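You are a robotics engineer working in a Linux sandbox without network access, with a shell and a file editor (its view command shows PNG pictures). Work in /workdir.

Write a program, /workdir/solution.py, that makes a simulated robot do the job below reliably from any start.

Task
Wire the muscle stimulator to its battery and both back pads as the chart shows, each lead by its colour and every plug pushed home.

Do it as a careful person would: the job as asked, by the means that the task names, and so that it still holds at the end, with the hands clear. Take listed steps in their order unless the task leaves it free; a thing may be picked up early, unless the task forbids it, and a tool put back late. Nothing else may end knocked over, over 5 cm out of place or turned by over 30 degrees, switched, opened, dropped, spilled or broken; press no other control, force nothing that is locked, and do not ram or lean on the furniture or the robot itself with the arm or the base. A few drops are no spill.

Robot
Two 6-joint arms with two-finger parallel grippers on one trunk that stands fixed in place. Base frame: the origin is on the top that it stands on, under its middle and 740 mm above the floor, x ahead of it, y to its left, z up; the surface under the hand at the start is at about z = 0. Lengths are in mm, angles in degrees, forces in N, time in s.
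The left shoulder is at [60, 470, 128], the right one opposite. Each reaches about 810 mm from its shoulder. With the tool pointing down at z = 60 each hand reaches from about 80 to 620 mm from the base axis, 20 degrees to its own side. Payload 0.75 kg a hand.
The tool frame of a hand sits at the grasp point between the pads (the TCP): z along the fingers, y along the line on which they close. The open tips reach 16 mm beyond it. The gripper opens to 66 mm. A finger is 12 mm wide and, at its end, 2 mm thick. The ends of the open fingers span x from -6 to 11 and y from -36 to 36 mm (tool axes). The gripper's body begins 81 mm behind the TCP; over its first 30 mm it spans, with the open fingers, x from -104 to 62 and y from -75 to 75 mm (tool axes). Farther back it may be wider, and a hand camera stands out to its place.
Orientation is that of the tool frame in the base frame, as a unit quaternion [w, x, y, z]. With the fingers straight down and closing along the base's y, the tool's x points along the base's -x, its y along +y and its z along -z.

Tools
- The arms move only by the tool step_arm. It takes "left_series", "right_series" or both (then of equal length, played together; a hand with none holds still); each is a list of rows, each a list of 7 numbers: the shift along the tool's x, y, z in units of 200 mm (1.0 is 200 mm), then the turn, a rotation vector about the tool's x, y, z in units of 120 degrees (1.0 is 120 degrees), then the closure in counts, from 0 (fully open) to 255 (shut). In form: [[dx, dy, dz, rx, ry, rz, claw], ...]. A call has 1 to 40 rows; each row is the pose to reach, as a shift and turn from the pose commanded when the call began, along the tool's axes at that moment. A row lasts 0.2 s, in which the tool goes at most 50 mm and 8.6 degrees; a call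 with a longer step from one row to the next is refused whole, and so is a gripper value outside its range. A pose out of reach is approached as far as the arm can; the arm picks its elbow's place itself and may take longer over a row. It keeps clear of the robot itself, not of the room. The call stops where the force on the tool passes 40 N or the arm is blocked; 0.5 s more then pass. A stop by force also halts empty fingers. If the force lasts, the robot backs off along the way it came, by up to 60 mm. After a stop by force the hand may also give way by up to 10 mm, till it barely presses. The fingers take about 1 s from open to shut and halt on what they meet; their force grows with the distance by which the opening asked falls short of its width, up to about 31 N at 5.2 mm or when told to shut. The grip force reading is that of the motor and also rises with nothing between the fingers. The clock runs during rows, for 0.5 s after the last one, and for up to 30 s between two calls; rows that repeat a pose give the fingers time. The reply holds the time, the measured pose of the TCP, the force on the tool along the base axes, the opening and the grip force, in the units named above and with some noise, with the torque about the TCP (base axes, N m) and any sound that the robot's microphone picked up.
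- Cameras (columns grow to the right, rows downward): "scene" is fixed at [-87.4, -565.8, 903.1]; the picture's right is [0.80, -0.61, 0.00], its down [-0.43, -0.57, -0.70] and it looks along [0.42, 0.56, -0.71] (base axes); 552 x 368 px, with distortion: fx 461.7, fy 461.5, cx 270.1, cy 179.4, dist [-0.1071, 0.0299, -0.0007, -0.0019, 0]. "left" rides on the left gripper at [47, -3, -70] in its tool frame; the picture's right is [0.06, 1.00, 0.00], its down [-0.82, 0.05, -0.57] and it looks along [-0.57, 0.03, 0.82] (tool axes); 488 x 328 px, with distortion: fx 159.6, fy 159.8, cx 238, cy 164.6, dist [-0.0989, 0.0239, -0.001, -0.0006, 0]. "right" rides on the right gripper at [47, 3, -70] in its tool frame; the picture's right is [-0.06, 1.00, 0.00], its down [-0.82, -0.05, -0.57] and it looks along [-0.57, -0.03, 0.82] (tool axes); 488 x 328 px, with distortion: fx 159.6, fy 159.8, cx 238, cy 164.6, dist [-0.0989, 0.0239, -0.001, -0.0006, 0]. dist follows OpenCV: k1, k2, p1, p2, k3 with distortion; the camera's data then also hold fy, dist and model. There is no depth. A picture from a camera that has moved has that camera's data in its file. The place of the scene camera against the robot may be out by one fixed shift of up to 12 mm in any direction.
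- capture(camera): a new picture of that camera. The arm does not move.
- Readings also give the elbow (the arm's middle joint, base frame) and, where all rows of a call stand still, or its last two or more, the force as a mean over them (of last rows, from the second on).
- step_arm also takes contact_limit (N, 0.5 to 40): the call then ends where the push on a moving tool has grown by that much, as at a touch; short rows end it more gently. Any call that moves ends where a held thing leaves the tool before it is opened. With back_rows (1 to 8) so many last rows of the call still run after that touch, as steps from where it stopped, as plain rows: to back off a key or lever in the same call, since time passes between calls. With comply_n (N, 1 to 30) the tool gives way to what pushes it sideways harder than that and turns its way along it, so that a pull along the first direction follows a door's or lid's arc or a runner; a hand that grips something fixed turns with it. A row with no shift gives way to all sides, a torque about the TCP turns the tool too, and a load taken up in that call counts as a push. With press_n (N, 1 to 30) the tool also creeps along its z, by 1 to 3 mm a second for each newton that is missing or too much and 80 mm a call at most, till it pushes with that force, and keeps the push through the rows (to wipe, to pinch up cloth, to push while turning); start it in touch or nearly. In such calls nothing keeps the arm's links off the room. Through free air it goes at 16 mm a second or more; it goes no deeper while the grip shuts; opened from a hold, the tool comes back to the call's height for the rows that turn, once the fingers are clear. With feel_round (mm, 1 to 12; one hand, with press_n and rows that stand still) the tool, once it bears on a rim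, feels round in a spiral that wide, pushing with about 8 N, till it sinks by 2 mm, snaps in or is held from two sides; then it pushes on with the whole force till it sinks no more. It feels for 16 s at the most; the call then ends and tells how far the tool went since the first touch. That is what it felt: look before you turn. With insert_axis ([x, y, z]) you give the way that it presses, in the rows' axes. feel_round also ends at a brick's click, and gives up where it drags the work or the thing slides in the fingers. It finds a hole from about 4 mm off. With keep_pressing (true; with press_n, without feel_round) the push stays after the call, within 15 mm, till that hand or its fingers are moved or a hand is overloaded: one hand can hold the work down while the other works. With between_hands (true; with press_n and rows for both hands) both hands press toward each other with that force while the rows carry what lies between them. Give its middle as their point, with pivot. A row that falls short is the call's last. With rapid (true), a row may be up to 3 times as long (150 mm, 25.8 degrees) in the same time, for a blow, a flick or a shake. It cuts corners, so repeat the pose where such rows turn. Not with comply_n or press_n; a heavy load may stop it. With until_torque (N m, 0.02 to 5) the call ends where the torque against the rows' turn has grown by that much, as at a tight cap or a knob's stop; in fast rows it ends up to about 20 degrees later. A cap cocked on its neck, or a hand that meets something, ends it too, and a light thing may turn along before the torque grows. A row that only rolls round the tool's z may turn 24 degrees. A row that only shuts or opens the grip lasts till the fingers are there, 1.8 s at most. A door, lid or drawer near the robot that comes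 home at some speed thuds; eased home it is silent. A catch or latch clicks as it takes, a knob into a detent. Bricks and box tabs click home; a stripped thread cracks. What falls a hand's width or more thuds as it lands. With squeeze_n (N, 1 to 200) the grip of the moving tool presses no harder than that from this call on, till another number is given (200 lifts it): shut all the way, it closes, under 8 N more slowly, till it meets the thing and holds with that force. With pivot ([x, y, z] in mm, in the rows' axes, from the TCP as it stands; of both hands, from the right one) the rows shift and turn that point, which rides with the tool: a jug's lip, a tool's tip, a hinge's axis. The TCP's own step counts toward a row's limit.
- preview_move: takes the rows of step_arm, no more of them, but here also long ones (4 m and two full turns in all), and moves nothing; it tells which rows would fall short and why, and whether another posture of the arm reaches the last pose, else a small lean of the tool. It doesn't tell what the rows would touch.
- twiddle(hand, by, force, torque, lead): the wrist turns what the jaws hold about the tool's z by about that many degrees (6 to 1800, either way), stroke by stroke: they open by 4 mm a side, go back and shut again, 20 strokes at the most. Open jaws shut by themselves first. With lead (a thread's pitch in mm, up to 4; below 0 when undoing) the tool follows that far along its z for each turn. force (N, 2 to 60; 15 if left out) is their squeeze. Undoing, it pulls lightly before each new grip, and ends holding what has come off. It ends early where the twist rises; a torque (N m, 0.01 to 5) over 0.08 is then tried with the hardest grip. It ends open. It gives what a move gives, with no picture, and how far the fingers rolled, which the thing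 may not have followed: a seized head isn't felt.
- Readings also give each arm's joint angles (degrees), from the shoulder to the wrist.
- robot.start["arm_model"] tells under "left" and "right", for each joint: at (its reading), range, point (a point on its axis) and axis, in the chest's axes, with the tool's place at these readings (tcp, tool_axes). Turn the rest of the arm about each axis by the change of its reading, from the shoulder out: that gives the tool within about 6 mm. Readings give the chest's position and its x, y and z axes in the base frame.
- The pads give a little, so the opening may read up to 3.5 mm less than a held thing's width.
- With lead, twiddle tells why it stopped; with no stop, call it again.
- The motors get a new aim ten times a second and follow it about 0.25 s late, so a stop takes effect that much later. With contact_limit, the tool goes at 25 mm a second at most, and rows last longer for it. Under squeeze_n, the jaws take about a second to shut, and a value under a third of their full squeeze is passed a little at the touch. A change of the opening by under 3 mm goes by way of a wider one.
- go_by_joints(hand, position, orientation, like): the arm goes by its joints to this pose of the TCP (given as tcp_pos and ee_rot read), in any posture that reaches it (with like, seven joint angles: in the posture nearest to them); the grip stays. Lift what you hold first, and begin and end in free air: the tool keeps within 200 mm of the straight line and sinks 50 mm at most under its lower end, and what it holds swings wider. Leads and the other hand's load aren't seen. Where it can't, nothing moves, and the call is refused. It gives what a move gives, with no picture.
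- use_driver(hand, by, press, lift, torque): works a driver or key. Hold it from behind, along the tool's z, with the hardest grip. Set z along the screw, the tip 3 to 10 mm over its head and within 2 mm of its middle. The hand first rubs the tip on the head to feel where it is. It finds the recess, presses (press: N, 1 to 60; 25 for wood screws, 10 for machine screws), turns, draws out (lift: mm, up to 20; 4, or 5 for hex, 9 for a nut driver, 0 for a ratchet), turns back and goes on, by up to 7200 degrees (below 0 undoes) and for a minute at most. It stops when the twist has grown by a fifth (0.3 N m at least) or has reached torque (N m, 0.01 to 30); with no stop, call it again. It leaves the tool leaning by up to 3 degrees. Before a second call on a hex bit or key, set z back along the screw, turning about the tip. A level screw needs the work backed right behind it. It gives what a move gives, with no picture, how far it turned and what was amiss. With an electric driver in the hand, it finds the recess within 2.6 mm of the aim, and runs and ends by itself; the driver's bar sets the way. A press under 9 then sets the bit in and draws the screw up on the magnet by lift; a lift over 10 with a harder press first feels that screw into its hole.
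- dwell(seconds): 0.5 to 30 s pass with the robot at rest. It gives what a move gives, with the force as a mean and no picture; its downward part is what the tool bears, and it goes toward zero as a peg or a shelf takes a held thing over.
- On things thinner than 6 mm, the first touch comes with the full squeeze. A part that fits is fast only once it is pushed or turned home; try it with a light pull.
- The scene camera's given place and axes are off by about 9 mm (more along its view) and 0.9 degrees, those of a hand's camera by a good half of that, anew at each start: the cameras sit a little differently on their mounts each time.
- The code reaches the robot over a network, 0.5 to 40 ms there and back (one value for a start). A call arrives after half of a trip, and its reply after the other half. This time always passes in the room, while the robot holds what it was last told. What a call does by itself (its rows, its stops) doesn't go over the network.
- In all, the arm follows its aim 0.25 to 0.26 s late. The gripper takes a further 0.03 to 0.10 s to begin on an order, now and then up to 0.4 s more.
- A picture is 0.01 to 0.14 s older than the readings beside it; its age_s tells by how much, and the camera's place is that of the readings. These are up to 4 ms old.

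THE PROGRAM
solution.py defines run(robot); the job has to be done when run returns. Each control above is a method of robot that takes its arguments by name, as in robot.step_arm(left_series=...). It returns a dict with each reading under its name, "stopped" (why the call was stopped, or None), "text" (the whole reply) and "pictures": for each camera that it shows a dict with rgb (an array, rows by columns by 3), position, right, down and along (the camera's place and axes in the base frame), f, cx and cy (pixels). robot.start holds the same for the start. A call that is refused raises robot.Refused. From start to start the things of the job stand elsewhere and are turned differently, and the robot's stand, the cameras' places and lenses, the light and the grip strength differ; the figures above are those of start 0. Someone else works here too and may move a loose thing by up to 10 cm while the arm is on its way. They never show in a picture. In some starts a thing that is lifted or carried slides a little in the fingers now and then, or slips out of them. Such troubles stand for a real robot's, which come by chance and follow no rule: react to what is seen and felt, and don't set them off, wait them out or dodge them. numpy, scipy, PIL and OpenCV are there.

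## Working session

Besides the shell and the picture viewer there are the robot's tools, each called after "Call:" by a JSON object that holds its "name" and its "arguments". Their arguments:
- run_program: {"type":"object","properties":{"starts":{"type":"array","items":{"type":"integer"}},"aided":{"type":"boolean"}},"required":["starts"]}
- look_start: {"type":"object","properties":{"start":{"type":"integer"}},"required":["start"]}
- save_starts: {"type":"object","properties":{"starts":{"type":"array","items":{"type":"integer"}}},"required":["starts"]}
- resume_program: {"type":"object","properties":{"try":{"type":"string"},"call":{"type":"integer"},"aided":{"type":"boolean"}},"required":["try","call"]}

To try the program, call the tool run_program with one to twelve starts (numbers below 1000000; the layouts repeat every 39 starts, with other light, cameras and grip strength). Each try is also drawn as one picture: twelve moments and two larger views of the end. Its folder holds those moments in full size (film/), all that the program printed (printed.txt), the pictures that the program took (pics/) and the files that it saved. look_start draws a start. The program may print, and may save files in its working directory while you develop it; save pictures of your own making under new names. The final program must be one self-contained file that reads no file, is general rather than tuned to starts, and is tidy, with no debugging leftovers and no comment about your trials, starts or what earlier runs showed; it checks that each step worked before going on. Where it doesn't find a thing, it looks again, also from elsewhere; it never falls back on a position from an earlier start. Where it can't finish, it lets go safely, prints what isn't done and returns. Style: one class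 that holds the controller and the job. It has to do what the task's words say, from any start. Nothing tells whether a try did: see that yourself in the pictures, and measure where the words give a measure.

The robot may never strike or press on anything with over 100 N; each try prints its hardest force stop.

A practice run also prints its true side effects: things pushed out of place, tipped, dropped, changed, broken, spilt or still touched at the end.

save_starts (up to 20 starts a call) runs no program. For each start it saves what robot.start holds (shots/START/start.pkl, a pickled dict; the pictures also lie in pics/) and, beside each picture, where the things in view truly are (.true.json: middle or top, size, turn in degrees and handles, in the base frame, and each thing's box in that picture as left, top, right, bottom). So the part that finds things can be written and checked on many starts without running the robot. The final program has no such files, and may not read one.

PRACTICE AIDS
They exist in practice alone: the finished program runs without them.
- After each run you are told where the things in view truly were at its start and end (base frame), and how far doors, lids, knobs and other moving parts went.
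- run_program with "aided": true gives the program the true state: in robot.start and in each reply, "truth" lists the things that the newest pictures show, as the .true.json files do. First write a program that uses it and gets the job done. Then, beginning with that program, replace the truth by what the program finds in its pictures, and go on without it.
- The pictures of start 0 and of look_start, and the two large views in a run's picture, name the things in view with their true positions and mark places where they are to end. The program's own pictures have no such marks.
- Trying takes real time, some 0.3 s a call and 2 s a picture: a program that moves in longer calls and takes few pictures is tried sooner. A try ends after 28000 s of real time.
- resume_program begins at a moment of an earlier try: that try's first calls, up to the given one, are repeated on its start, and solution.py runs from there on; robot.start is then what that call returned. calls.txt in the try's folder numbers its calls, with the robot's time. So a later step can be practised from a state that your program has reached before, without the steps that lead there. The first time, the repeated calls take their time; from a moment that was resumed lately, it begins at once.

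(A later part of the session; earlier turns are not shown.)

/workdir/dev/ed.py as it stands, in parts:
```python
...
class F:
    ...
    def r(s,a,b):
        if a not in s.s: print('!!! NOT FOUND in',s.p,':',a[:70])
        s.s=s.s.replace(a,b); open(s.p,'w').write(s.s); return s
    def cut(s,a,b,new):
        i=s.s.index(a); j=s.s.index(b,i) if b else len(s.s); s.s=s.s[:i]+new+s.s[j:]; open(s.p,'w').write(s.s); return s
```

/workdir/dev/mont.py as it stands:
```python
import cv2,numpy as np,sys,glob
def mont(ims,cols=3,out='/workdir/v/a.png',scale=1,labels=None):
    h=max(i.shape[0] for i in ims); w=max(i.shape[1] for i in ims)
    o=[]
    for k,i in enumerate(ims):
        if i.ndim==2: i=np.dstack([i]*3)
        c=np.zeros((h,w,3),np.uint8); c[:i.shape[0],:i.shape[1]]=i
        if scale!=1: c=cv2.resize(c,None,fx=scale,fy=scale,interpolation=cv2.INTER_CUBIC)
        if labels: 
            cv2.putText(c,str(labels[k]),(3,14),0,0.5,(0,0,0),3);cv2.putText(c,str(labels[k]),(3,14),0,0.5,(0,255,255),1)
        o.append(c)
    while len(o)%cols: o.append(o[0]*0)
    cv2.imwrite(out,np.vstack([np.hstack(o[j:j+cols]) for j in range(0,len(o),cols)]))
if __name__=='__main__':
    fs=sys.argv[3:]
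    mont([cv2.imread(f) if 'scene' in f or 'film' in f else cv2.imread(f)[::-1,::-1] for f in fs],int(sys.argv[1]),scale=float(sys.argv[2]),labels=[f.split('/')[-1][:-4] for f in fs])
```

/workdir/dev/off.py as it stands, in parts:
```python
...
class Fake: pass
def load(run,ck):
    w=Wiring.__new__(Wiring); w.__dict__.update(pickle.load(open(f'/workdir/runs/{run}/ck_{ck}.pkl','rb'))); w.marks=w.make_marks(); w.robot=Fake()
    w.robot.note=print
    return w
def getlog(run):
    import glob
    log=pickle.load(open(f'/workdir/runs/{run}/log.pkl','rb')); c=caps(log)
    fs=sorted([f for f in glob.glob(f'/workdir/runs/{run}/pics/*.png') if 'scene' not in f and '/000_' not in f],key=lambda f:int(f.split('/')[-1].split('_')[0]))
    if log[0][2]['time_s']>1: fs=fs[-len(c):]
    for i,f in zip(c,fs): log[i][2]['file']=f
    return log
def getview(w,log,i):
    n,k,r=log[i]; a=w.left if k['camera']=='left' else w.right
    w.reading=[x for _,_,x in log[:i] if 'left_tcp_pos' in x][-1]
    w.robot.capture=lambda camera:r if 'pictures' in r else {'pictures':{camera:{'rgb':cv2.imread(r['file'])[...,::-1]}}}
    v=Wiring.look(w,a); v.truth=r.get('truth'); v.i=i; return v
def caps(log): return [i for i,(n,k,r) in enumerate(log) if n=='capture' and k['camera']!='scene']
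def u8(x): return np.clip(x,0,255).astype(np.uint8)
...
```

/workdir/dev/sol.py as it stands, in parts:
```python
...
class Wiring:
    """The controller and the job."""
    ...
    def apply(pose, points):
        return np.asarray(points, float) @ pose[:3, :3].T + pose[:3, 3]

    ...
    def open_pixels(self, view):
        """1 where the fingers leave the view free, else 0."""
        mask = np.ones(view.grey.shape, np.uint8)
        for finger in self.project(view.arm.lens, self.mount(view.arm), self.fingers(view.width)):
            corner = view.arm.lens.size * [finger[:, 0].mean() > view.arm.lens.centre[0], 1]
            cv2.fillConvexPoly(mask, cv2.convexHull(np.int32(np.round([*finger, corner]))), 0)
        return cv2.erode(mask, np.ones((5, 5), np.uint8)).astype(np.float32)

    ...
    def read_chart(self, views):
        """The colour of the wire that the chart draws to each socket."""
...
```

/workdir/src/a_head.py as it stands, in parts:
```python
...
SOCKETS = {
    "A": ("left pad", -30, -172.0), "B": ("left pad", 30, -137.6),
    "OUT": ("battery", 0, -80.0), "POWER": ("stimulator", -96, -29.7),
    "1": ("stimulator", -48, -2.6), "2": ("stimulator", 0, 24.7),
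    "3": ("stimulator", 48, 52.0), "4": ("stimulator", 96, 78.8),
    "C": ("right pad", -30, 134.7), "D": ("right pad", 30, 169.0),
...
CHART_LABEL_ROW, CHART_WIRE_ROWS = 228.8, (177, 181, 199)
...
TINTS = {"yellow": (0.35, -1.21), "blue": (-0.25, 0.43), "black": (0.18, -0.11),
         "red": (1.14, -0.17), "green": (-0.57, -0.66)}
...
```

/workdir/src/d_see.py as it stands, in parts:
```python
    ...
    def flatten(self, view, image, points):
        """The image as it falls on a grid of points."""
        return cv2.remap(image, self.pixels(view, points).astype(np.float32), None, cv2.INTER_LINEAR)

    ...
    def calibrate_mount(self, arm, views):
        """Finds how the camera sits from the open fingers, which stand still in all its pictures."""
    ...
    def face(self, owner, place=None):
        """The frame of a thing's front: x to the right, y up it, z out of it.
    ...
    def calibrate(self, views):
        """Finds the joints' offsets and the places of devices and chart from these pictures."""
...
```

```bash
cd /workdir; cat src/f_hand.py
```

```text
    # ------------------------------------------------------------------ choosing poses

    def clearance(self, pose, opening, spare=None):
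        """How far the hand stays from devices, chart, trunk and the plugs in all sockets but one."""
        fingers = self.fingers(opening)
        part = np.linspace(0, 1, 12)[:, None, None, None]
        points = self.apply(pose, np.vstack([(part * fingers + (1 - part) * fingers[:, :1]).reshape(-1, 3), BODY]))
        gaps = [self.within(self.face("chart"), points)[:, 2], np.hypot(points[:, 0], points[:, 1]) - TRUNK_RADIUS]
        for owner, (half_width, height, hump) in DEVICES.items():
            across, up, out = self.within(self.face(owner), points).T
            gaps.append(np.max([abs(across) - half_width, up - height - np.clip(-out - 15, 0, hump), out], axis=0))
        for socket in self.filled - {spare}:
            mouth, inward = self.socket_place(socket)
            nearest = mouth - np.outer(np.clip((mouth - points) @ inward, 0, 30), inward)
            gaps.append(np.linalg.norm(points - nearest, axis=1) - PLUG_RADIUS)
        return np.min(gaps)

    def reaches(self, arm, pose):
        wrist = self.apply(pose, [0, 0, -HAND_LENGTH])
        return np.linalg.norm(wrist - arm.points[1]) < ARM_REACH and self.inverse(arm, pose) is not None

    def allowed(self, arm, pose):
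        """Asks the robot whether it could take a pose near its own base."""
        if np.linalg.norm(pose[:2, 3] - arm.points[0, :2]) > 300:
            return True
        rows = self.rows(arm, [self.command_for(arm, self.inverse(arm, pose))])
        try:
            return "every row is in reach" in self.robot.preview_move(**{arm.side + "_series": rows})["text"]
        except self.robot.Refused:
            return False

    def grasp_pose(self, spot, way):
        """The tool's pose round a lying plug or a spot of its cable, with the fingertips near the table."""
        rotation = self.attitude(spot.heading / DEG + way.flip, way.pitch, way.roll)
        tips = TABLE + (TIP_GAP if spot.behind <= 0 else -TIP_GAP)
        depth = (spot.place[2] + (self.fingers(2 * spot.radius) @ rotation[2]).min() - tips) / rotation[2, 2]
        return self.pose(spot.place - rotation @ [0.5, 0, depth], rotation)

    def choose_grasp(self, arms, spot, direct):
        """The easiest way for one of these arms to take a spot, or None. A direct way suits plugging in."""
        ways, flips, tilts = [], [0] if direct else [0, 180], [0, -7, 7] + ([] if direct else [20, -25])
        for flip, tilt, roll in itertools.product(flips, tilts, (0, 8, -8, 16, -16, 25, -25)):
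            way = Record(spot=spot, direct=direct, flip=flip, pitch=tilt + (0 if spot.behind else GRIP_PITCH),
                         roll=roll, opening=GRIP_OPENING + 2 * (spot.radius - PLUG_RADIUS))
            pose = self.grasp_pose(spot, way)
            above = self.shifted(pose, -HOVER * pose[:3, 2])
            gap = min(self.clearance(step, way.opening) for step in [pose, *self.between(pose, above, 30, 10)])
            cost = abs(roll) + 1.5 * abs(tilt) + flip / 4 + 8 * max(4 - gap, 0)
            ways += [(cost + np.linalg.norm(spot.place - arm.points[1]) / 20, arm, way, pose, above)
                     for arm in arms if gap > -4]
        for _, arm, way, pose, above in sorted(ways, key=lambda entry: entry[0]):
            if self.reaches(arm, pose) and self.reaches(arm, above) and self.allowed(arm, pose):
                return Record(arm=arm, **vars(way))
        return None

    def choose_way(self, spots, socket):
        """The way to take the first of these spots that can be taken, or None."""
        for spot in spots:
            way = None if spot.behind else self.choose_grasp(self.servers(socket), spot, True)
            way = way or self.choose_grasp(self.arms, spot, False)
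            if way:
                return way
        return None

    def handles(self, plug, socket):
        """The spots by which to take a plug. The barrel comes first, unless it is crowded or has failed."""
        def cost(spot):
            same = sum(abs(spot.behind - behind) < 12 for behind in self.tried[socket])
            if spot is plug:
                return spot.crowding + same
            return (spot.crowding + 0.8 + abs(spot.behind - 33) / 300
                    + 0.3 * same + 0.3 * np.count_nonzero(self.tried[socket]))

        return sorted([plug, *plug.handles], key=cost)

    def slack(self, socket):
        """How far a socket can give way before its device stands against the batten."""
        return max(self.places["chart"][0] - CHART_SETBACK - self.socket_place(socket)[0][0], 0)

    def seat(self, socket, back=0.0, roll=0.0):
        """The pose of a plug that stands so far out of its home in a socket."""
        mouth, inward = self.socket_place(socket)
        rotation = np.column_stack([inward, np.cross(UP, inward), UP]) @ self.turn([roll * DEG, 0, 0])
        return self.pose(mouth - (HALF_BARREL + back) * inward, rotation)

    def usual_grip(self):
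        """A well held plug's pose in the tool frame."""
        return self.pose([0.5, 0, 11], self.attitude(0, GRIP_PITCH).T)

    def roll_for(self, arm, socket):
        """The least lean to its own side (degrees) with which an arm serves a socket, or None."""
        for roll in -arm.sign * np.arange(0, 25, 4):
            if self.reaches(arm, self.seat(socket, -self.slack(socket) - 10, roll) @ np.linalg.inv(self.usual_grip())):
                return roll
        return None

    def servers(self, socket):
        """The arms that can plug into a socket, the nearer one first."""
        across = self.socket_place(socket)[0][1]
        return [arm for arm in sorted(self.arms, key=lambda arm: -arm.sign * across)
                if self.roll_for(arm, socket) is not None]

    # ------------------------------------------------------------------ taking and laying down

    def rise(self, arm):
        """Draws the hand back along its fingers, then up to where it passes over everything."""
        for _ in range(2):
            pose = self.tool(arm)
            missing = TRAVEL_HEIGHT - pose[2, 3]
            if missing > 12:
                clear = self.shifted(pose, -min(missing, HOVER) * pose[:3, 2])
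                clear = clear if self.reaches(arm, clear) else self.shifted(pose, missing / 2 * UP)
                self.move(arm, clear, self.shifted(clear, (TRAVEL_HEIGHT - clear[2, 3]) * UP), step=20, free=False)
        if not arm.command_known:
            self.anchor(arm)

    def park(self, arm):
        rest = self.station(arm, *REST)
        if np.linalg.norm(self.tool(arm)[:3, 3] - rest[:3, 3]) > 20:
            self.rise(arm)
            self.move(arm, rest)

    def go(self, arm, goal):
        """Takes a hand to a pose by a way over everything, with the other arm out of the way."""
        self.park(self.right if arm is self.left else self.left)
        change = self.difference(self.tool(arm), goal)
        if np.linalg.norm(change[:2]) < 25 and np.linalg.norm(change[3:]) < 20 * DEG:
            arrived = self.move(arm, goal, step=20)
        else:
            self.rise(arm)
            over = self.shifted(goal, max(TRAVEL_HEIGHT - goal[2, 3], 0) * UP)
            arrived = self.move(arm, over, goal, step=25 if arm.held else 35)
        if not arrived:
            raise self.Setback(f"the {arm.side} hand was stopped on its way")

    def look_at(self, arm, point, back, aside, height, pitch):
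        """A picture of a point from before it."""
        for nearer in range(0, 300, 20):
            goal = self.pose([point[0] - back, point[1] + aside + arm.sign * nearer, height],
                             self.attitude(-np.arctan2(arm.sign * nearer, back + 60) / DEG, pitch))
            if self.reaches(arm, goal):
                break
        self.go(arm, goal)
        return self.look(arm)

    def settle(self, arm, goal, point, tolerance, tries=6):
        """Moves until a point of the tool is at its goal within the tolerance along each tool axis."""
        for _ in range(tries):
            if not self.move(arm, goal, step=12):
                raise self.Setback(f"the {arm.side} hand was stopped near its goal")
            if (abs(self.within(goal, self.apply(self.tool(arm), point)) - point) < tolerance).all():
                return

    def sight(self, view, plug, reach):
        """A plug as a picture shows it near where it was last seen, or None."""
        near = [(other.score - distance / 300, other) for other in self.note_plugs(view, [plug.colour])
                for distance in [np.linalg.norm(other.place - plug.place)] if distance < reach]
        return max(near, key=lambda entry: entry[0], default=(0, None))[1]

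    def close_in(self, plug, socket):
        """Follows a plug until a hand sees it from right above."""
        for _ in range(3):
            way = self.choose_way([plug], socket)
            if way:
                goal, way.arm.opening = self.grasp_pose(plug, way), way.opening
                self.go(way.arm, self.shifted(goal, goal[:3, :3] @ [-16, 0, -HOVER]))
                view = self.look(way.arm)
            else:
                view = self.look_at(self.left if plug.place[1] > 0 else self.right, plug.place, 30, 0, 130, 20)
            self.plugs = [other for other in self.plugs if other is not plug]
            plug, last = self.sight(view, plug, 130), plug
            if plug is None:
                raise self.Setback(f"the {last.colour} plug is not where it was seen")
            if np.linalg.norm(plug.place - last.place) < 12 and np.cos(plug.heading - last.heading) > 0.95:
                break
        return plug

    def take(self, way, socket):
        """Picks a plug up from the table."""
        arm, spot, goal = way.arm, way.spot, self.grasp_pose(way.spot, way)
        arm.opening = way.opening
        self.tried[socket].append(spot.behind)
        change = self.difference(self.tool(arm), self.shifted(goal, -HOVER * goal[:3, 2]))
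        if np.linalg.norm(change[:3]) > 30 or np.linalg.norm(change[3:]) > 12 * DEG:
            self.go(arm, self.shifted(goal, -HOVER * goal[:3, 2]))
        self.settle(arm, self.shifted(goal, -24 * goal[:3, 2]), [0, 0, 12], [2, 1.5, 3], 3)
        if not spot.behind:
            seen = self.sight(self.look(arm), spot, 6)
            spot = seen if seen and np.cos(seen.heading - spot.heading) > 0.95 else spot
            goal = self.grasp_pose(spot, way)
        self.settle(arm, self.shifted(goal, -8 * goal[:3, 2]), [0, 0, 12], [1.3, 1.3, 1], 3)
        self.move(arm, goal, step=5, free=False)
        high = self.tool(arm)[2, 3] - goal[2, 3]
        if high > (2 if spot.behind > 0 else 0.8):
            self.move(arm, self.shifted(goal, -min(high, 2.5) * UP), step=5, free=False)
        self.set_opening(arm, 0)
        lying, beside = self.within(self.tool(arm) @ self.pose(0, self.attitude()),
                                    [spot.place, spot.place + self.ahead(spot.heading + np.pi / 2)])
        lying += (beside - lying) * lying[1] / (lying[1] - beside[1]) + GRIP_CREEP
        self.hold(arm, socket, [*lying, way.flip * DEG, way.pitch * DEG * (1 if way.flip else -1)], spot.behind)
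        self.plugs = [other for other in self.plugs if other.colour != spot.colour
                      or (np.linalg.norm(other.place - spot.place) > 15 + abs(spot.behind) and other.score > 0.6)]
        self.lift(arm)

    def hold(self, arm, socket, state, behind=0):
        arm.held = Record(socket=socket, colour=self.wiring[socket], behind=behind,
                          taken=np.array(state), state=np.array(state))

    def lift(self, arm):
        """Lifts what the fingers have closed on, and puts it back if another lead comes along."""
        low = self.tool(arm)
        self.rise(arm)
        view = self.look(arm)
        snags = self.snags(view)
        if snags.mean() > 0.01:
            high = self.tool(arm)
            inward = np.sign(self.within(high, arm.points[0])[1])
            self.move(arm, self.shifted(high, 25 * inward * high[:3, 1]), step=15, free=False)
            view = self.look(arm)
            if np.mean(snags & self.snags(view)) > 0.01:
                self.move(arm, high, self.shifted(low, -20 * low[:3, 2]), step=20, free=False)
                self.move(arm, self.shifted(low, 3 * UP), step=7, free=False)
                self.let_go(arm)
                raise self.Setback("another lead was caught in the fingers")
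        self.check_grip(view)

    def check_grip(self, view):
        """Measures how the plug sits in the fingers now."""
        held = view.arm.held
        if view.width < (0.6 if held.behind else 11):
            raise self.Setback(f"the {held.colour} plug is not in the fingers")
        if not held.behind:
            state, score = self.fit_grip(view, held.taken)
            held.state = state if score > 0.15 else held.state

    def lay_pose(self, arm, place, heading):
        """The tool's pose in which the held plug lies at that place."""
        spot = place - arm.held.behind * self.ahead(heading)
        goal = self.plug_pose([*spot[:2], TABLE + PLUG_RADIUS + 1, heading, 0]) @ np.linalg.inv(self.grip(arm.held.state))
        goal[2, 3] += max(TABLE + TIP_GAP - self.apply(goal, self.fingers(GRIP_OPENING))[..., 2].min(), 0)
        return goal

    def lay(self, arm, place, heading):
        """Lays the held plug on the table and lets go. One that dangles lands first, and its cable behind it."""
        goal, dangling = self.lay_pose(arm, place, heading), max(arm.held.behind - 20, 0)
        self.go(arm, self.shifted(goal, (20 + abs(arm.held.behind)) * UP + 0.8 * dangling * self.ahead(heading)))
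        self.move(arm, goal, step=7, free=False)
        self.let_go(arm)

    def let_go(self, arm):
        """Opens the fingers, draws back, and notes where the plug has come to lie."""
        colour, arm.held = arm.held.colour, None
        self.set_opening(arm, GRIP_OPENING)
        self.rise(arm)
        self.set_opening(arm, FULL_OPENING)
        self.note_plugs(self.look(arm), [colour])

    def lay_down(self, arm):
        """Lays the held plug on a clear spot near by, from which a hand can take it to its socket."""
        held, front = arm.held, self.places["chart"][0] - CHART_SETBACK
        servers = self.servers(held.socket)
        taker = servers[0] if len(servers) == 1 else arm
        now = self.tool(arm) @ self.grip(held.state)
        sides = self.places["right pad"][1] - 90, self.places["left pad"][1] + 90
        if taker is arm:
            across = np.clip(arm.sign * max(arm.sign * now[1, 3], 60), *sides)
            heading = np.clip(np.arctan2(now[1, 0], now[0, 0]), -70 * DEG, 70 * DEG)
        else:
            across, heading = -60 * arm.sign, -45 * DEG * arm.sign
        middle = np.array([np.clip(now[0, 3], 200, front - 110), across])
        self.go(arm, self.pose([middle[0] + 20, across + 60 * arm.sign, 160], self.attitude(0, 8)))
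        view = self.look(arm)
        self.check_grip(view)
        self.read_tints(view)
        grid, shown = self.table_grid(view, TABLE + CABLE_RADIUS, 3.0)
        room = np.min([3 * cv2.distanceTransform(np.uint8(shown & (self.flatten(view, share, grid) < 0.3)), cv2.DIST_L2, 5)
                       + 10 * (colour == held.colour) for colour, share in view.shares.items()], axis=0)
        merit = np.minimum(room, 30) - np.abs(grid[..., :2] - middle) @ [0.06, 0.1]
        merit -= 50 * ((grid[..., 1] < sides[0]) | (grid[..., 1] > sides[1]) | (grid[..., 0] < 130))
        for place in grid.reshape(-1, 3)[np.argsort(-merit.ravel())[:2500:5]]:
            goal = self.lay_pose(arm, place, heading)
            again = self.plug_pose([*place[:2], TABLE + PLUG_RADIUS, heading, 0]) @ np.linalg.inv(self.usual_grip())
            if all(self.reaches(hand, self.shifted(pose, 60 * UP + [8, -8 * hand.sign, 0]))
                   and self.clearance(pose, GRIP_OPENING) > 15 for hand, pose in ((arm, goal), (taker, again))):
                self.tried[held.socket] = [behind for behind in self.tried[held.socket] if behind]
                return self.lay(arm, place, heading)
        raise self.Setback(f"no room to lay the {held.colour} plug down")

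    # ------------------------------------------------------------------ plugging in

    def tip(self, arm):
        """The place of the held plug's tip."""
        length = HALF_BARREL + PIN_LENGTH[arm.held.colour]
        return self.apply(self.tool(arm) @ self.grip(arm.held.state), [length, 0, 0])

    def line_up(self, arm, socket, roll, gap, aim=0.0):
        """Holds the pin's tip that far before a socket, the more exactly the nearer it is."""
        grip, pin = self.grip(arm.held.state), PIN_LENGTH[arm.held.colour]
        goal = self.shifted(self.seat(socket, pin + gap, roll) @ np.linalg.inv(grip), aim)
        if self.inverse(arm, goal) is None:
            raise self.Setback(f"socket {socket} is out of reach")
        if np.linalg.norm(self.difference(self.tool(arm), goal)[1:3]) > 20:
            self.go(arm, goal)
        tolerance = (0.6 + gap / 12) * np.array([2, 1, 1])
        self.settle(arm, goal, self.apply(grip, [HALF_BARREL + pin, 0, 0]), tolerance)

    def follow_socket(self, arm, socket):
        """Sights the socket between the fingers. False if it is not where it was."""
        view, owner = self.look(arm), SOCKETS[socket][0]
        self.check_grip(view)
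        self.match_marks(view, 6, [owner])
        own = [mark.socket == socket for mark, _ in view.seen]
        if not any(own) or np.abs(self.mark_errors(view)[own]).max(1).min() > 3.5:
            return False
        place = self.places[owner]
        self.adjust([view], [(place, place.copy(), [0.7, 0.7, 0.2 * DEG])], 0.2)
        arm.drift = view.drift.copy()
        return True

    def slant(self, arm, inward):
        """How the camera's line of sight over the pin's tip falls for each mm into a socket."""
        ray = self.tip(arm) - (self.tool(arm) @ self.mount(arm))[:3, 3]
        return ray / (ray @ inward) - inward

    def push(self, arm, socket, roll, aim=0.0, reach=None):
        """Feeds the pin into a socket until it snaps home or goes no farther. True if it is well in.

        The tip comes down the line of sight, which meets the hole however far off that is, to at most reach
        beyond where it is expected; with no reach, the pin is in the hole already. The joints are soft, so what
        the plug falls short of each step is kept as a force along its axis, a small one till the pin has entered.
        A loose device slides back and squares up against the batten; the hand turns with it.
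        """
        pin = PIN_LENGTH[arm.held.colour]
        from_tip = np.linalg.inv(self.grip(arm.held.state) @ self.pose([HALF_BARREL + pin, 0, 0], np.eye(3)))
        mouth, inward = self.socket_place(socket)
        skew, slack, slant = self.places[SOCKETS[socket][0]][2], self.slack(socket), self.slant(arm, inward)
        line = point = self.tip(arm)
        force, heading, entered, self.snapped = 0.0, skew, reach is None, False
        for _ in range(70):
            depth = (point - mouth) @ inward
            if not entered:
                entered = depth > reach + 2 + (slack if force > 2.5 else 0)
                line = point if entered else mouth + aim + (min(depth + 2.5, reach) - 0.7) * slant
            if force > (PUSH_FORCE if entered else 2.5 + reach / 2) or depth > pin + slack + 8:
                break
            heading = skew * np.clip(1 - (depth - pin + 4) / (slack + 2), 0, 1)
            ahead = self.ahead(heading)
            aside = point - line - (point - line) @ inward * inward
            goal = self.pose(point - aside * (0.3 if entered else 1) + (2.5 if force < 5 else 1.5) * ahead,
                             self.turn(heading * UP) @ self.turn([roll * DEG, 0, 0]))
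            going = self.exert(arm, goal @ from_tip, point, force * ahead)
            moved, point = (self.tip(arm) - point) @ ahead, self.tip(arm)
            if self.snapped or not going or self.width(arm) < 11:
                break
            give = 1000 * (np.square(self.levers(arm, point) @ ahead) / STIFFNESS).sum()
            force = max(force + np.clip((2.5 - moved) / give * min(1 + force / 2, 2.2), -2, 1.2), 0)
        self.exert(arm, self.tool(arm), point, np.zeros(3))
        depth = (self.tip(arm) - mouth) @ inward
        inside = pin if self.snapped else np.clip(depth - slack, 0, pin)
        if depth > 4:
            self.put_socket(socket, self.tip(arm) - inside * self.ahead(heading), heading)
        return inside > 7

    def put_socket(self, socket, mouth, heading):
        """Notes that a socket's device has moved to there."""
        owner, along, _ = SOCKETS[socket]
        self.places[owner][:] = *(mouth + along * self.ahead(heading + np.pi / 2))[:2], heading

    def back_out(self, arm, socket):
        """Draws the pin straight back from a socket. False if the socket has come along with it."""
        mouth, inward = self.socket_place(socket)
        way_back = 18 + (self.tip(arm) - mouth) @ inward
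        self.move(arm, self.shifted(self.tool(arm), -way_back * inward), step=5, free=False)
        view = self.look(arm)
        self.check_grip(view)
        self.match_marks(view, 8, [SOCKETS[socket][0]])
        if any(mark.socket == socket for mark, _ in view.seen):
            return True
        self.put_socket(socket, self.tip(arm) - 5 * inward, np.arctan2(inward[1], inward[0]))
        return False

    def push_again(self, arm, socket, roll, gap):
        """Takes a plug that sticks in its socket afresh, squarely, and pushes it on."""
        grip = self.usual_grip()
        goal, arm.opening = self.seat(socket, gap, roll) @ np.linalg.inv(grip), GRIP_OPENING
        self.go(arm, self.shifted(goal, -45 * goal[:3, 2]))
        self.settle(arm, goal, grip[:3, 3], [1.5, 0.8, 0.8])
        self.set_opening(arm, 0)
        self.hold(arm, socket, [-0.5, 0, -11, 0, -GRIP_PITCH * DEG])
        self.push(arm, socket, roll)
        self.leave_plug(arm)

    def approach(self, arm, socket, gaps):
        """Brings the pin up to a socket, sighting it at each gap. Gives the hand's lean."""
        for _ in range(3):
            roll = self.roll_for(arm, socket)
            if roll is None:
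                raise self.Setback(f"socket {socket} is out of reach")
            if self.clearance(self.seat(socket, 2, roll) @ np.linalg.inv(self.grip(arm.held.state)), 16) < 0:
                raise self.Setback(f"the {arm.held.colour} plug sits askew in the fingers")
            for gap in gaps:
                self.line_up(arm, socket, roll, gap)
                if not self.follow_socket(arm, socket) and gap > 10:
                    break
            else:
                return roll
            self.find_device(arm, socket)
            gaps = (40, 18, 9)
        raise self.Setback(f"socket {socket} is not to be seen between the fingers")

    def plug_in(self, arm, socket):
        """Puts the held plug into a socket and lets go of it there."""
        self.find_device(arm, socket)
        if self.popped:
            raise self.Setback("a plug was pulled out")
        for count, (left, up) in enumerate(AIMS):
            roll = self.approach(arm, socket, (14,) if count else (40, 18, 9))
            inward = self.socket_place(socket)[1]
            aim = left * np.cross(UP, inward) + up * UP
            self.line_up(arm, socket, roll, 4.5, aim - 5 * self.slant(arm, inward))
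            if self.push(arm, socket, roll, aim, 5.5 if count else 2.5):
                break
            if not self.back_out(arm, socket):
                self.push(arm, socket, roll)
                break
            if not arm.command_known:
                self.line_up(arm, socket, roll, 40)
                self.anchor(arm)
        else:
            raise self.Setback(f"the {arm.held.colour} plug did not go into socket {socket}")
        self.filled.add(socket)
        self.tried[socket].clear()
        self.leave_plug(arm)

    def leave_plug(self, arm):
        arm.held = None
        self.set_opening(arm, GRIP_OPENING)
        self.rise(arm)
```

```bash
cd /workdir; cat mk.sh dev/harness.py dev/x3.py dev/x4.py dev/off.py dev/t48.py dev/n.sh dev/pic.py dev/ed.py dev/tr.py; ls runs | tail -20; df -h /workdir | tail -1
```

```text
#!/bin/bash
cd /workdir; cat src/[a-y]_*.py dev/harness.py dev/$1.py > solution.py; cat src/[a-y]_*.py > dev/sol.py; python3 -c "import ast;ast.parse(open('solution.py').read())"


import pickle, time, traceback, os
class Logged:
    def __init__(s, robot):
        s.r = robot; s.start = robot.start; s.Refused = robot.Refused; s.log = [('start', {}, robot.start)]; s.notes = open('notes.txt', 'w'); s.t0 = time.time()
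    def __getattr__(s, name):
        def call(**k):
            r = getattr(s.r, name)(**k)
            s.log.append((name, k, {a: b for a, b in r.items() if a not in ('pictures', 'text')}))
            extra = [l for l in r['text'].split('\n') if not l.startswith(('time_s', 'left', 'right', 'chest', 'taken', 'stops so far'))]
            if extra or r.get('stopped'): s.note(name, 'SAYS', str(extra)[:130])
            return r
        return call
    def note(s, *a):
        with np.printoptions(precision=2, suppress=True, linewidth=200):
            print('[%d %ds]' % (len(s.log) - 1, time.time() - s.t0), *[round(float(x), 2) if isinstance(x, (float, np.floating)) else x for x in a], file=s.notes, flush=True)
def checkpoint(w, tag=''):
    n = len(w.robot.log) - 1
    pickle.dump({k: v for k, v in w.__dict__.items() if k not in ('robot', 'marks')}, open('ck_%s.pkl' % (tag or n), 'wb')); w.robot.note('checkpoint', tag, n)
def restore(robot, path):
    w = Traced.__new__(Traced); w.__dict__.update(pickle.load(open(path, 'rb'))); w.robot = robot; w.marks = w.make_marks()
    return w
def P(p): return p and '%s(%.0f,%.0f h%.0f s%.2f c%.1f)' % (p.colour, *p.place[:2], p.heading / DEG, p.score, p.crowding)
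class Traced(Wiring):
    def N(s, *a): s.robot.note(*a)
    def serve(s, socket):
        checkpoint(s); pickle.dump(s.robot.log, open('log.pkl', 'wb'))
        s.N('== NEXT', socket, [P(p) for p in s.loose_plugs(s.wiring[socket])]); return super().serve(socket)
    def review(s):
        checkpoint(s); s.N('== REVIEW'); return super().review()
    def scan(s, colours):
        s.N('scan', *colours); return super().scan(colours)
    def snags(s, view):
        r = super().snags(view)
        if r.mean() > 0.003: s.N('  snags', 100 * r.mean())
        return r
    def back_out(s, *a):
        r = super().back_out(*a); s.N('back out', r); return r
    def fit_grip(s, view, e):
        r = super().fit_grip(view, e); s.N('  grip', e[[0, 2]], ((r[0] - e) / [1, 1, 1, DEG, DEG])[[0, 2, 4]], r[1], view.width); return r
    def attempt(s, step, *a):
        def wrapped(*a):
            try: step(*a)
            except s.Setback as e:
                s.N('SETBACK', e); s.count = getattr(s, 'count', 0) + (0.3 if 'moved' in str(e) or 'not where' in str(e) else 1)
                if s.count > LIMIT or os.path.exists('/workdir/STOP'): raise RuntimeError('too many')
                raise
        if os.path.exists('/workdir/STOP'): raise RuntimeError('stop')
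        return super().attempt(wrapped, *a)
    def calibrate(s, views):
        r = super().calibrate(views); s.N('calibrate', r, {o[:5]: (p / [1, 1, DEG]).round(1).tolist() for o, p in s.places.items()}); return r
    def read_chart(s, views):
        r = super().read_chart(views); s.N('chart', ' '.join(k + v[:3] for k, v in r.items())); return r
    def note_plugs(s, view, colours):
        r = super().note_plugs(view, colours)
        if r or len(colours) == 1: s.N('  saw', *map(P, r))
        return r
    def take(s, way, socket):
        p = way.spot; s.N('take', '%s(%.0f,%.0f h%.0f)' % (p.colour, *p.place[:2], p.heading / DEG), 'behind', p.behind, 'crowd', p.crowding, way.arm.side, way.direct, way.flip, way.pitch, way.roll); return super().take(way, socket)
    def set_opening(s, arm, o):
        r = super().set_opening(arm, o)
        if o == 0: s.N('  closed', s.width(arm), s.reading[arm.side + '_gripper_force'], s.tool(arm)[:3, 3], s.reading[arm.side + '_ft_force'])
        return r
    def fit_outline(s, *a):
        r = super().fit_outline(*a); s.last_fit = r; return r
    def follow_socket(s, arm, socket):
        a = s.within(s.tool(arm), s.socket_place(socket)[0]); r = super().follow_socket(arm, socket)
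        s.N('  follow', r, s.within(s.tool(arm), s.socket_place(socket)[0]) - a); return r
    def settle(s, arm, goal, point, *a):
        n = len(s.robot.log); super().settle(arm, goal, point, *a)
        s.N('  settle', len(s.robot.log) - n, s.within(goal, s.apply(s.tool(arm), point)) - point)
    def push(s, arm, socket, roll, *a):
        s.N('push', socket, arm.side, roll, 'slack', s.slack(socket), *a); s.frame0 = s.seat(socket, -HALF_BARREL); s.top = 0
        r = super().push(arm, socket, roll, *a); s.N('PUSHED', socket, r, s.snapped, 'top', s.top); return r
    def exert(s, arm, goal, point, force):
        r = super().exert(arm, goal, point, force); p = np.linalg.inv(s.frame0) @ s.tool(arm) @ s.grip(arm.held.state); p[:3, 3] = s.within(s.frame0, s.tip(arm)); s.top = max(s.top, np.linalg.norm(force))
        t = [(np.int32(t['centre']).tolist(), t['tilt']) for t in s.reading.get('truth', []) if t['name'] == arm.held.colour + ' plug' and np.linalg.norm(t['centre'] - point) < 45]
        s.N('    f %.1f' % np.linalg.norm(force), p[:3, 3].round(1), (p[1:3, 0] / DEG).round(1), np.int32(s.reading[arm.side + '_ft_force']), *t); return r
    def refresh_devices(s, view, owner):
        a = s.places[owner].copy(); r = super().refresh_devices(view, owner)
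        s.N('  refresh', owner, r, (s.places[owner] - a) / [1, 1, DEG], sum(m.owner == owner for m, _ in view.seen)); return r
    def plug_gap(s, view, socket):
        r = super().plug_gap(view, socket); s.N('GAP', socket, r, s.last_fit[0][:2], s.last_fit[1]); return r
    def lay(s, arm, place, heading):
        s.N('lay', arm.side, place[:2]); return super().lay(arm, place, heading)
LIMIT = 6
def run(robot):
    L = Logged(robot)
    try: experiment(L)
    except Exception: L.note(traceback.format_exc()); print(traceback.format_exc()[-300:])
    finally: pickle.dump(L.log, open('log.pkl', 'wb'))
def experiment(L):
    Traced(L).work()
def experiment(L):
    w = restore(L, '/workdir/runs/011_start21/ck_203.pkl'); a = w.right
    g = w.pose([380, -40, 60], w.attitude(0, 15)); w.go(a, g)
    for d in ([8, 0, 0], [3, 0, 0], [0, -2, 0], [0, 0, 2], [2, 0, 0]):
        g = w.shifted(g, d); w.move(a, g, step=12); out = [w.within(g, w.apply(w.tool(a), [-27, 0, 19])) - [-27, 0, 19]]
        for k in range(11):
            time.sleep(0.05)
            T = w.told_camera(L.capture(camera='right')['pictures']['right']) @ np.linalg.inv(a.told_mount)
            T = w.forward(a, w.inverse(a, T, w.read_angles(a)) + a.offset + a.drift)
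            out.append(w.within(g, w.apply(T, [-27, 0, 19])) - [-27, 0, 19])
        t = w.reading['time_s']; w.send([(a, [a.command])]); out.append(w.within(g, w.apply(w.tool(a), [-27, 0, 19])) - [-27, 0, 19])
        with np.printoptions(linewidth=200, suppress=True): print(d, w.reading['time_s'] - t - 0.7); print(np.array(out).T.round(1))
import sys,pickle,importlib; sys.path.insert(0,'/workdir/dev')
from sol import *
from mont import mont
np.set_printoptions(precision=2,suppress=True,linewidth=200)
class Fake: pass
def load(run,ck):
    w=Wiring.__new__(Wiring); w.__dict__.update(pickle.load(open(f'/workdir/runs/{run}/ck_{ck}.pkl','rb'))); w.marks=w.make_marks(); w.robot=Fake()
    w.robot.note=print
    return w
def getlog(run):
    import glob
    log=pickle.load(open(f'/workdir/runs/{run}/log.pkl','rb')); c=caps(log)
    fs=sorted([f for f in glob.glob(f'/workdir/runs/{run}/pics/*.png') if 'scene' not in f and '/000_' not in f],key=lambda f:int(f.split('/')[-1].split('_')[0]))
    if log[0][2]['time_s']>1: fs=fs[-len(c):]
    for i,f in zip(c,fs): log[i][2]['file']=f
    return log
def getview(w,log,i):
    n,k,r=log[i]; a=w.left if k['camera']=='left' else w.right
    w.reading=[x for _,_,x in log[:i] if 'left_tcp_pos' in x][-1]
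    w.robot.capture=lambda camera:r if 'pictures' in r else {'pictures':{camera:{'rgb':cv2.imread(r['file'])[...,::-1]}}}
    v=Wiring.look(w,a); v.truth=r.get('truth'); v.i=i; return v
def caps(log): return [i for i,(n,k,r) in enumerate(log) if n=='capture' and k['camera']!='scene']
def u8(x): return np.clip(x,0,255).astype(np.uint8)
def overlay(w,v,pose,img,k=6,half=(40,52),col=(0,0,255),pin=28):
    c=np.int32(w.pixels(v,pose[:3,3])); lo=np.maximum(c-half,0); hi=lo+2*np.array(half)
    im=cv2.resize(u8(img)[lo[1]:hi[1],lo[0]:hi[0]],None,fx=k,fy=k,interpolation=cv2.INTER_CUBIC)
    im=np.dstack([im]*3) if im.ndim==2 else im[...,::-1].copy()
    to=lambda p:np.int32((w.pixels(v,w.apply(pose,p))-lo+.5)*k)
    for part in PLUG_PARTS: cv2.polylines(im,[cv2.convexHull(to(part))],True,col)
    cv2.circle(im,to([pin,0,0]).tolist(),3,col)
    return im[::-1,::-1]
from off import *
import collections
for run in sys.argv[1:]:
    log=getlog(run); R=Fake(); R.start=log[0][2]; w=Wiring(R); views=[getview(w,log,i) for i in caps(log)[:12]]
    for a in w.arms: print('mount',w.calibrate_mount(a,[v for v in views if v.arm is a]),end=' ')
    r=w.calibrate(views)
    for a in w.arms:
        print(run,r,a.side,dict(collections.Counter(m.owner[:5] for v in views if v.seen and v.arm is a for (m,_),e in zip(v.seen,w.mark_errors(v)) if np.linalg.norm(e)<.5)),a.offset/DEG)
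#!/bin/bash
# n.sh run from to [pattern to drop]
awk -v a=$2 -v b=$3 '{k=substr($1,2)+0} /^\[/&&k>=a&&k<=b' /workdir/runs/$1/notes.txt | grep -v -E "checkpoint|every row is in reach|${4:-xxxx}" | sed -E 's/ [0-9]+s\]//; s/^\[//; s/  +/ /g' | cut -c1-${W:-130}
# pic.py cols scale run:call ...
from off import *
logs={}; ims=[]; cols=int(sys.argv[1]); k=float(sys.argv[2])
for a in sys.argv[3:]:
    if ':' in a: run,a=a.split(':')
    if run not in logs: logs[run]=getlog(run)
    i=max(c for c in caps(logs[run]) if c<=int(a))
    im=cv2.resize(cv2.imread(logs[run][i][2]['file'])[::-1,::-1],None,fx=k,fy=k,interpolation=cv2.INTER_CUBIC)
    cv2.putText(im,f'{run}:{i}',(3,14),0,0.5,(0,255,255)); ims.append(im)
while len(ims)%cols: ims.append(0*ims[0])
cv2.imwrite('/workdir/v/a.png',np.vstack([np.hstack(ims[j:j+cols]) for j in range(0,len(ims),cols)]))
import glob
class F:
    def __init__(s,k): s.p=k if '/' in k else glob.glob('/workdir/src/%s_*.py'%k)[0]; s.s=open(s.p).read()
    def r(s,a,b):
        if a not in s.s: print('!!! NOT FOUND in',s.p,':',a[:70])
        s.s=s.s.replace(a,b); open(s.p,'w').write(s.s); return s
    def cut(s,a,b,new):
        i=s.s.index(a); j=s.s.index(b,i) if b else len(s.s); s.s=s.s[:i]+new+s.s[j:]; open(s.p,'w').write(s.s); return s
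# tr.py run colour from to : truth trace
from off import *
run,col,a,b=sys.argv[1:5]; log=getlog(run)
for i in range(int(a),int(b)+1):
    n,k,r=log[i]
    if n!='step_arm': continue
    s='left' if 'left_series' in k else 'right'
    print(i,s,len(k[s+'_series']),np.int32(r[s+'_tcp_pos']),r[s+'_gripper_width'],*[(np.int32(t['centre']).tolist(),int(t['yaw']),t['tilt']) for t in r.get('truth',[]) if t['name']==col+' plug'])
006_start21
007_start21
008_start21
009_start21
010_start21
011_start0
011_start2
011_start21
012_start21
013_start0
013_start2
013_start21
013_start3
013_start4
014_start0
014_start2
014_start21
014_start4
014_start5
014_start6
/dev/vda        252G  3.9G   78G   5% /
```

```bash
cd /workdir/dev; cat > t49.py <<'E'
from off import *
import os
ims=[]
for run in sys.argv[1:]:
    f=f'/workdir/dev/cache_{run}.pkl'
    log=getlog(run); R=Fake(); R.start=log[0][2]; w=Wiring(R); views=[getview(w,log,i) for i in caps(log)[:12]]
    for a in w.arms: w.calibrate_mount(a,[v for v in views if v.arm is a])
    w.calibrate(views); w.robot=None
    pickle.dump((w,views),open(f,'wb'))
    x,y=np.meshgrid(np.arange(-215,215,1.0),np.arange(290,0,-1.0)); pts=w.apply(w.face('chart'),np.dstack([x,y,0*x]))
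    row=[]
    for v in views:
        n=sum(m.owner=='chart' for m,_ in v.seen)
        row.append((n,v.arm.side,u8(w.flatten(v,v.rgb,pts))[...,::-1]))
    print(run,[(n,s[0]) for n,s,_ in row])
    ims.append(np.hstack([max([r for r in row if r[1]==s],key=lambda r:r[0])[2] for s in ('left','right')]))
while len(ims)%2: ims.append(0*ims[0])
cv2.imwrite('/workdir/v/a.png',np.vstack([np.hstack(ims[i:i+2]) for i in range(0,len(ims),2)]))
E
time python3 t49.py 014_start0 014_start2 014_start21 014_start4 014_start5 014_start6 013_start3
```

```text
014_start0 [(8, 'l'), (2, 'r'), (1, 'l'), (0, 'r'), (8, 'l'), (0, 'r'), (10, 'l'), (0, 'r'), (0, 'l'), (0, 'r'), (5, 'l'), (7, 'r')]
014_start2 [(5, 'l'), (7, 'r'), (2, 'l'), (0, 'r'), (12, 'l'), (0, 'r'), (10, 'l'), (3, 'r'), (2, 'l'), (0, 'r'), (3, 'l'), (10, 'r')]
014_start21 [(7, 'l'), (8, 'r'), (1, 'l'), (2, 'r'), (9, 'l'), (0, 'r'), (11, 'l'), (6, 'r'), (1, 'l'), (0, 'r'), (3, 'l'), (10, 'r')]
014_start4 [(7, 'l'), (8, 'r'), (1, 'l'), (2, 'r'), (10, 'l'), (0, 'r'), (9, 'l'), (4, 'r'), (1, 'l'), (0, 'r'), (3, 'l'), (11, 'r')]
014_start5 [(7, 'l'), (8, 'r'), (1, 'l'), (1, 'r'), (9, 'l'), (0, 'r'), (11, 'l'), (4, 'r'), (1, 'l'), (0, 'r'), (3, 'l'), (11, 'r')]
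014_start6 [(5, 'l'), (7, 'r'), (0, 'l'), (3, 'r'), (10, 'l'), (0, 'r'), (10, 'l'), (3, 'r'), (1, 'l'), (0, 'r'), (2, 'l'), (10, 'r')]
013_start3 [(6, 'l'), (8, 'r'), (1, 'l'), (2, 'r'), (9, 'l'), (0, 'r'), (11, 'l'), (3, 'r'), (1, 'l'), (0, 'r'), (3, 'l'), (9, 'r')]
real	0m21.933s
user	0m21.777s
sys	0m0.256s
```

View /workdir/v/a.png

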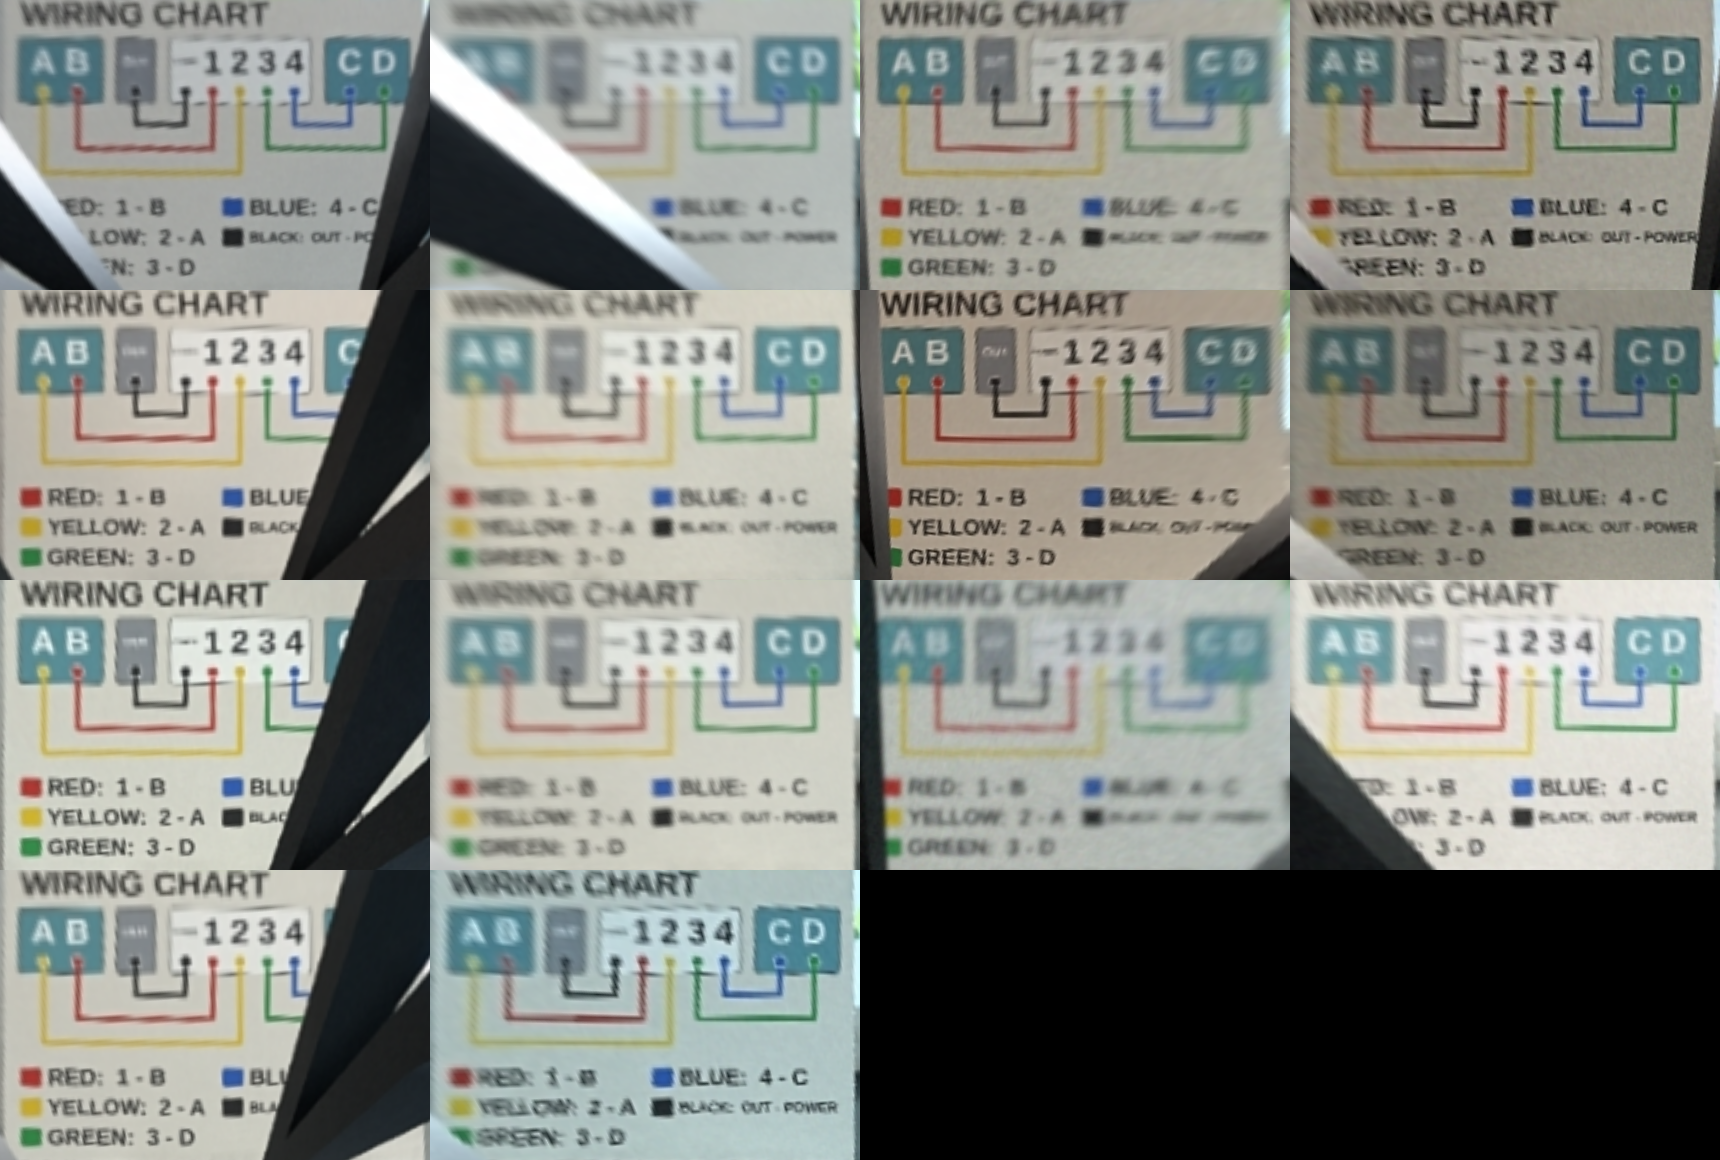

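```bash
cd /workdir/dev; cat > e1.py <<'E'
from ed import F
F('a').r("CHART_LABEL_ROW, CHART_WIRE_ROWS = 228.8, (177, 181, 199)\n","""CHART_LABEL_ROW, CHART_WIRE_ROWS = 228.8, (174, 177, 180)
# The shares of red, green and blue light that the chart's inks take from its paper.
INKS = {"yellow": (0.0, 0.18, 0.98), "blue": (0.77, 0.6, 0.2), "black": (0.58, 0.58, 0.58),
        "red": (0.17, 0.7, 0.7), "green": (0.7, 0.36, 0.62)}
""")
F('g').cut("        sums = np.zeros((len(SOCKETS), len(TINTS)))","    def note_plugs",'''        points = self.apply(self.face("chart"), [[(across + aside, row, 0) for _, _, across in SOCKETS.values()]
                                                 for aside in (0, -13, 13) for row in CHART_WIRE_ROWS])
        inks = np.zeros((len(SOCKETS), 3))
        for view in views:
            picture = np.dstack([view.rgb, self.open_pixels(view)])
            wire, left, right = self.flatten(view, picture, points).reshape(3, -1, len(SOCKETS), 4).mean(1)
            paper = (left + right)[:, :3] / 2 + 1
            shown = (wire[:, 3] * left[:, 3] * right[:, 3] > 0.99) & (abs(left - right)[:, 1] < 0.15 * paper[:, 1])
            inks += shown[:, None] * (1 - wire[:, :3] / paper)
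        likeness = inks @ np.transpose(list(INKS.values())) / (np.linalg.norm(inks, axis=1, keepdims=True) + 1e-6)
        choice = linear_sum_assignment(np.repeat(likeness, 2, axis=1), maximize=True)[1]
        return {socket: list(INKS)[column // 2] for socket, column in zip(SOCKETS, choice)}

''')
E
python3 e1.py; cd ..; ./mk.sh x3; cd dev; cat > t50.py <<'E'
from off import *
import glob, sol
orig=sol.linear_sum_assignment
def spy(m,**k):
    l=m[:,::2]; s=np.sort(np.degrees(np.arccos(np.clip(l/np.linalg.norm(list(INKS.values()),axis=1),-1,1))),1); print(' best',s[:,0].round(0),'\n second',s[:,1].round(0)); return orig(m,**k)
sol.linear_sum_assignment=spy
for f in sorted(glob.glob('cache_0*.pkl')):
    w,views=pickle.load(open(f,'rb')); print(f,' '.join(k+v[:3] for k,v in w.read_chart(views).items()))
E
python3 t50.py
```

```text
 best [13. 11.  0.  1. 12. 13.  5. 10.  9.  5.] 
 second [26. 14. 14. 14. 14. 26.  9. 15. 15. 10.]
cache_013_start3.pkl Ayel Bred OUTbla POWERbla 1red 2yel 3gre 4blu Cblu Dgre
 best [11.  9.  0.  0. 10. 10.  5.  8.  8.  5.] 
 second [27. 16. 14. 14. 16. 27.  9. 17. 17. 10.]
cache_014_start0.pkl Ayel Bred OUTbla POWERbla 1red 2yel 3gre 4blu Cblu Dgre
 best [12. 10.  1.  1. 10. 11.  7. 11. 11.  6.] 
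 second [27. 16. 15. 15. 16. 27.  8. 13. 13.  9.]
cache_014_start2.pkl Ayel Bred OUTbla POWERbla 1red 2yel 3gre 4blu Cblu Dgre
 best [12.  9.  1.  0. 10. 11.  5. 10.  9.  5.] 
 second [26. 16. 15. 14. 16. 27.  9. 15. 15. 10.]
cache_014_start21.pkl Ayel Bred OUTbla POWERbla 1red 2yel 3gre 4blu Cblu Dgre
 best [11.  9.  2.  2.  9. 11.  6. 12. 11.  6.] 
 second [27. 17. 15. 15. 17. 27.  9. 13. 14.  9.]
cache_014_start4.pkl Ayel Bred OUTbla POWERbla 1red 2yel 3gre 4blu Cblu Dgre
 best [13. 10.  0.  0. 10. 10.  5.  9.  9.  5.] 
 second [26. 16. 14. 14. 16. 27.  9. 15. 15. 10.]
cache_014_start5.pkl Ayel Bred OUTbla POWERbla 1red 2yel 3gre 4blu Cblu Dgre
 best [9. 7. 0. 0. 8. 7. 3. 8. 8. 4.] 
 second [29. 18. 14. 14. 17. 31. 11. 16. 17. 11.]
cache_014_start6.pkl Ayel Bred OUTbla POWERbla 1red 2yel 3gre 4blu Cblu Dgre
```

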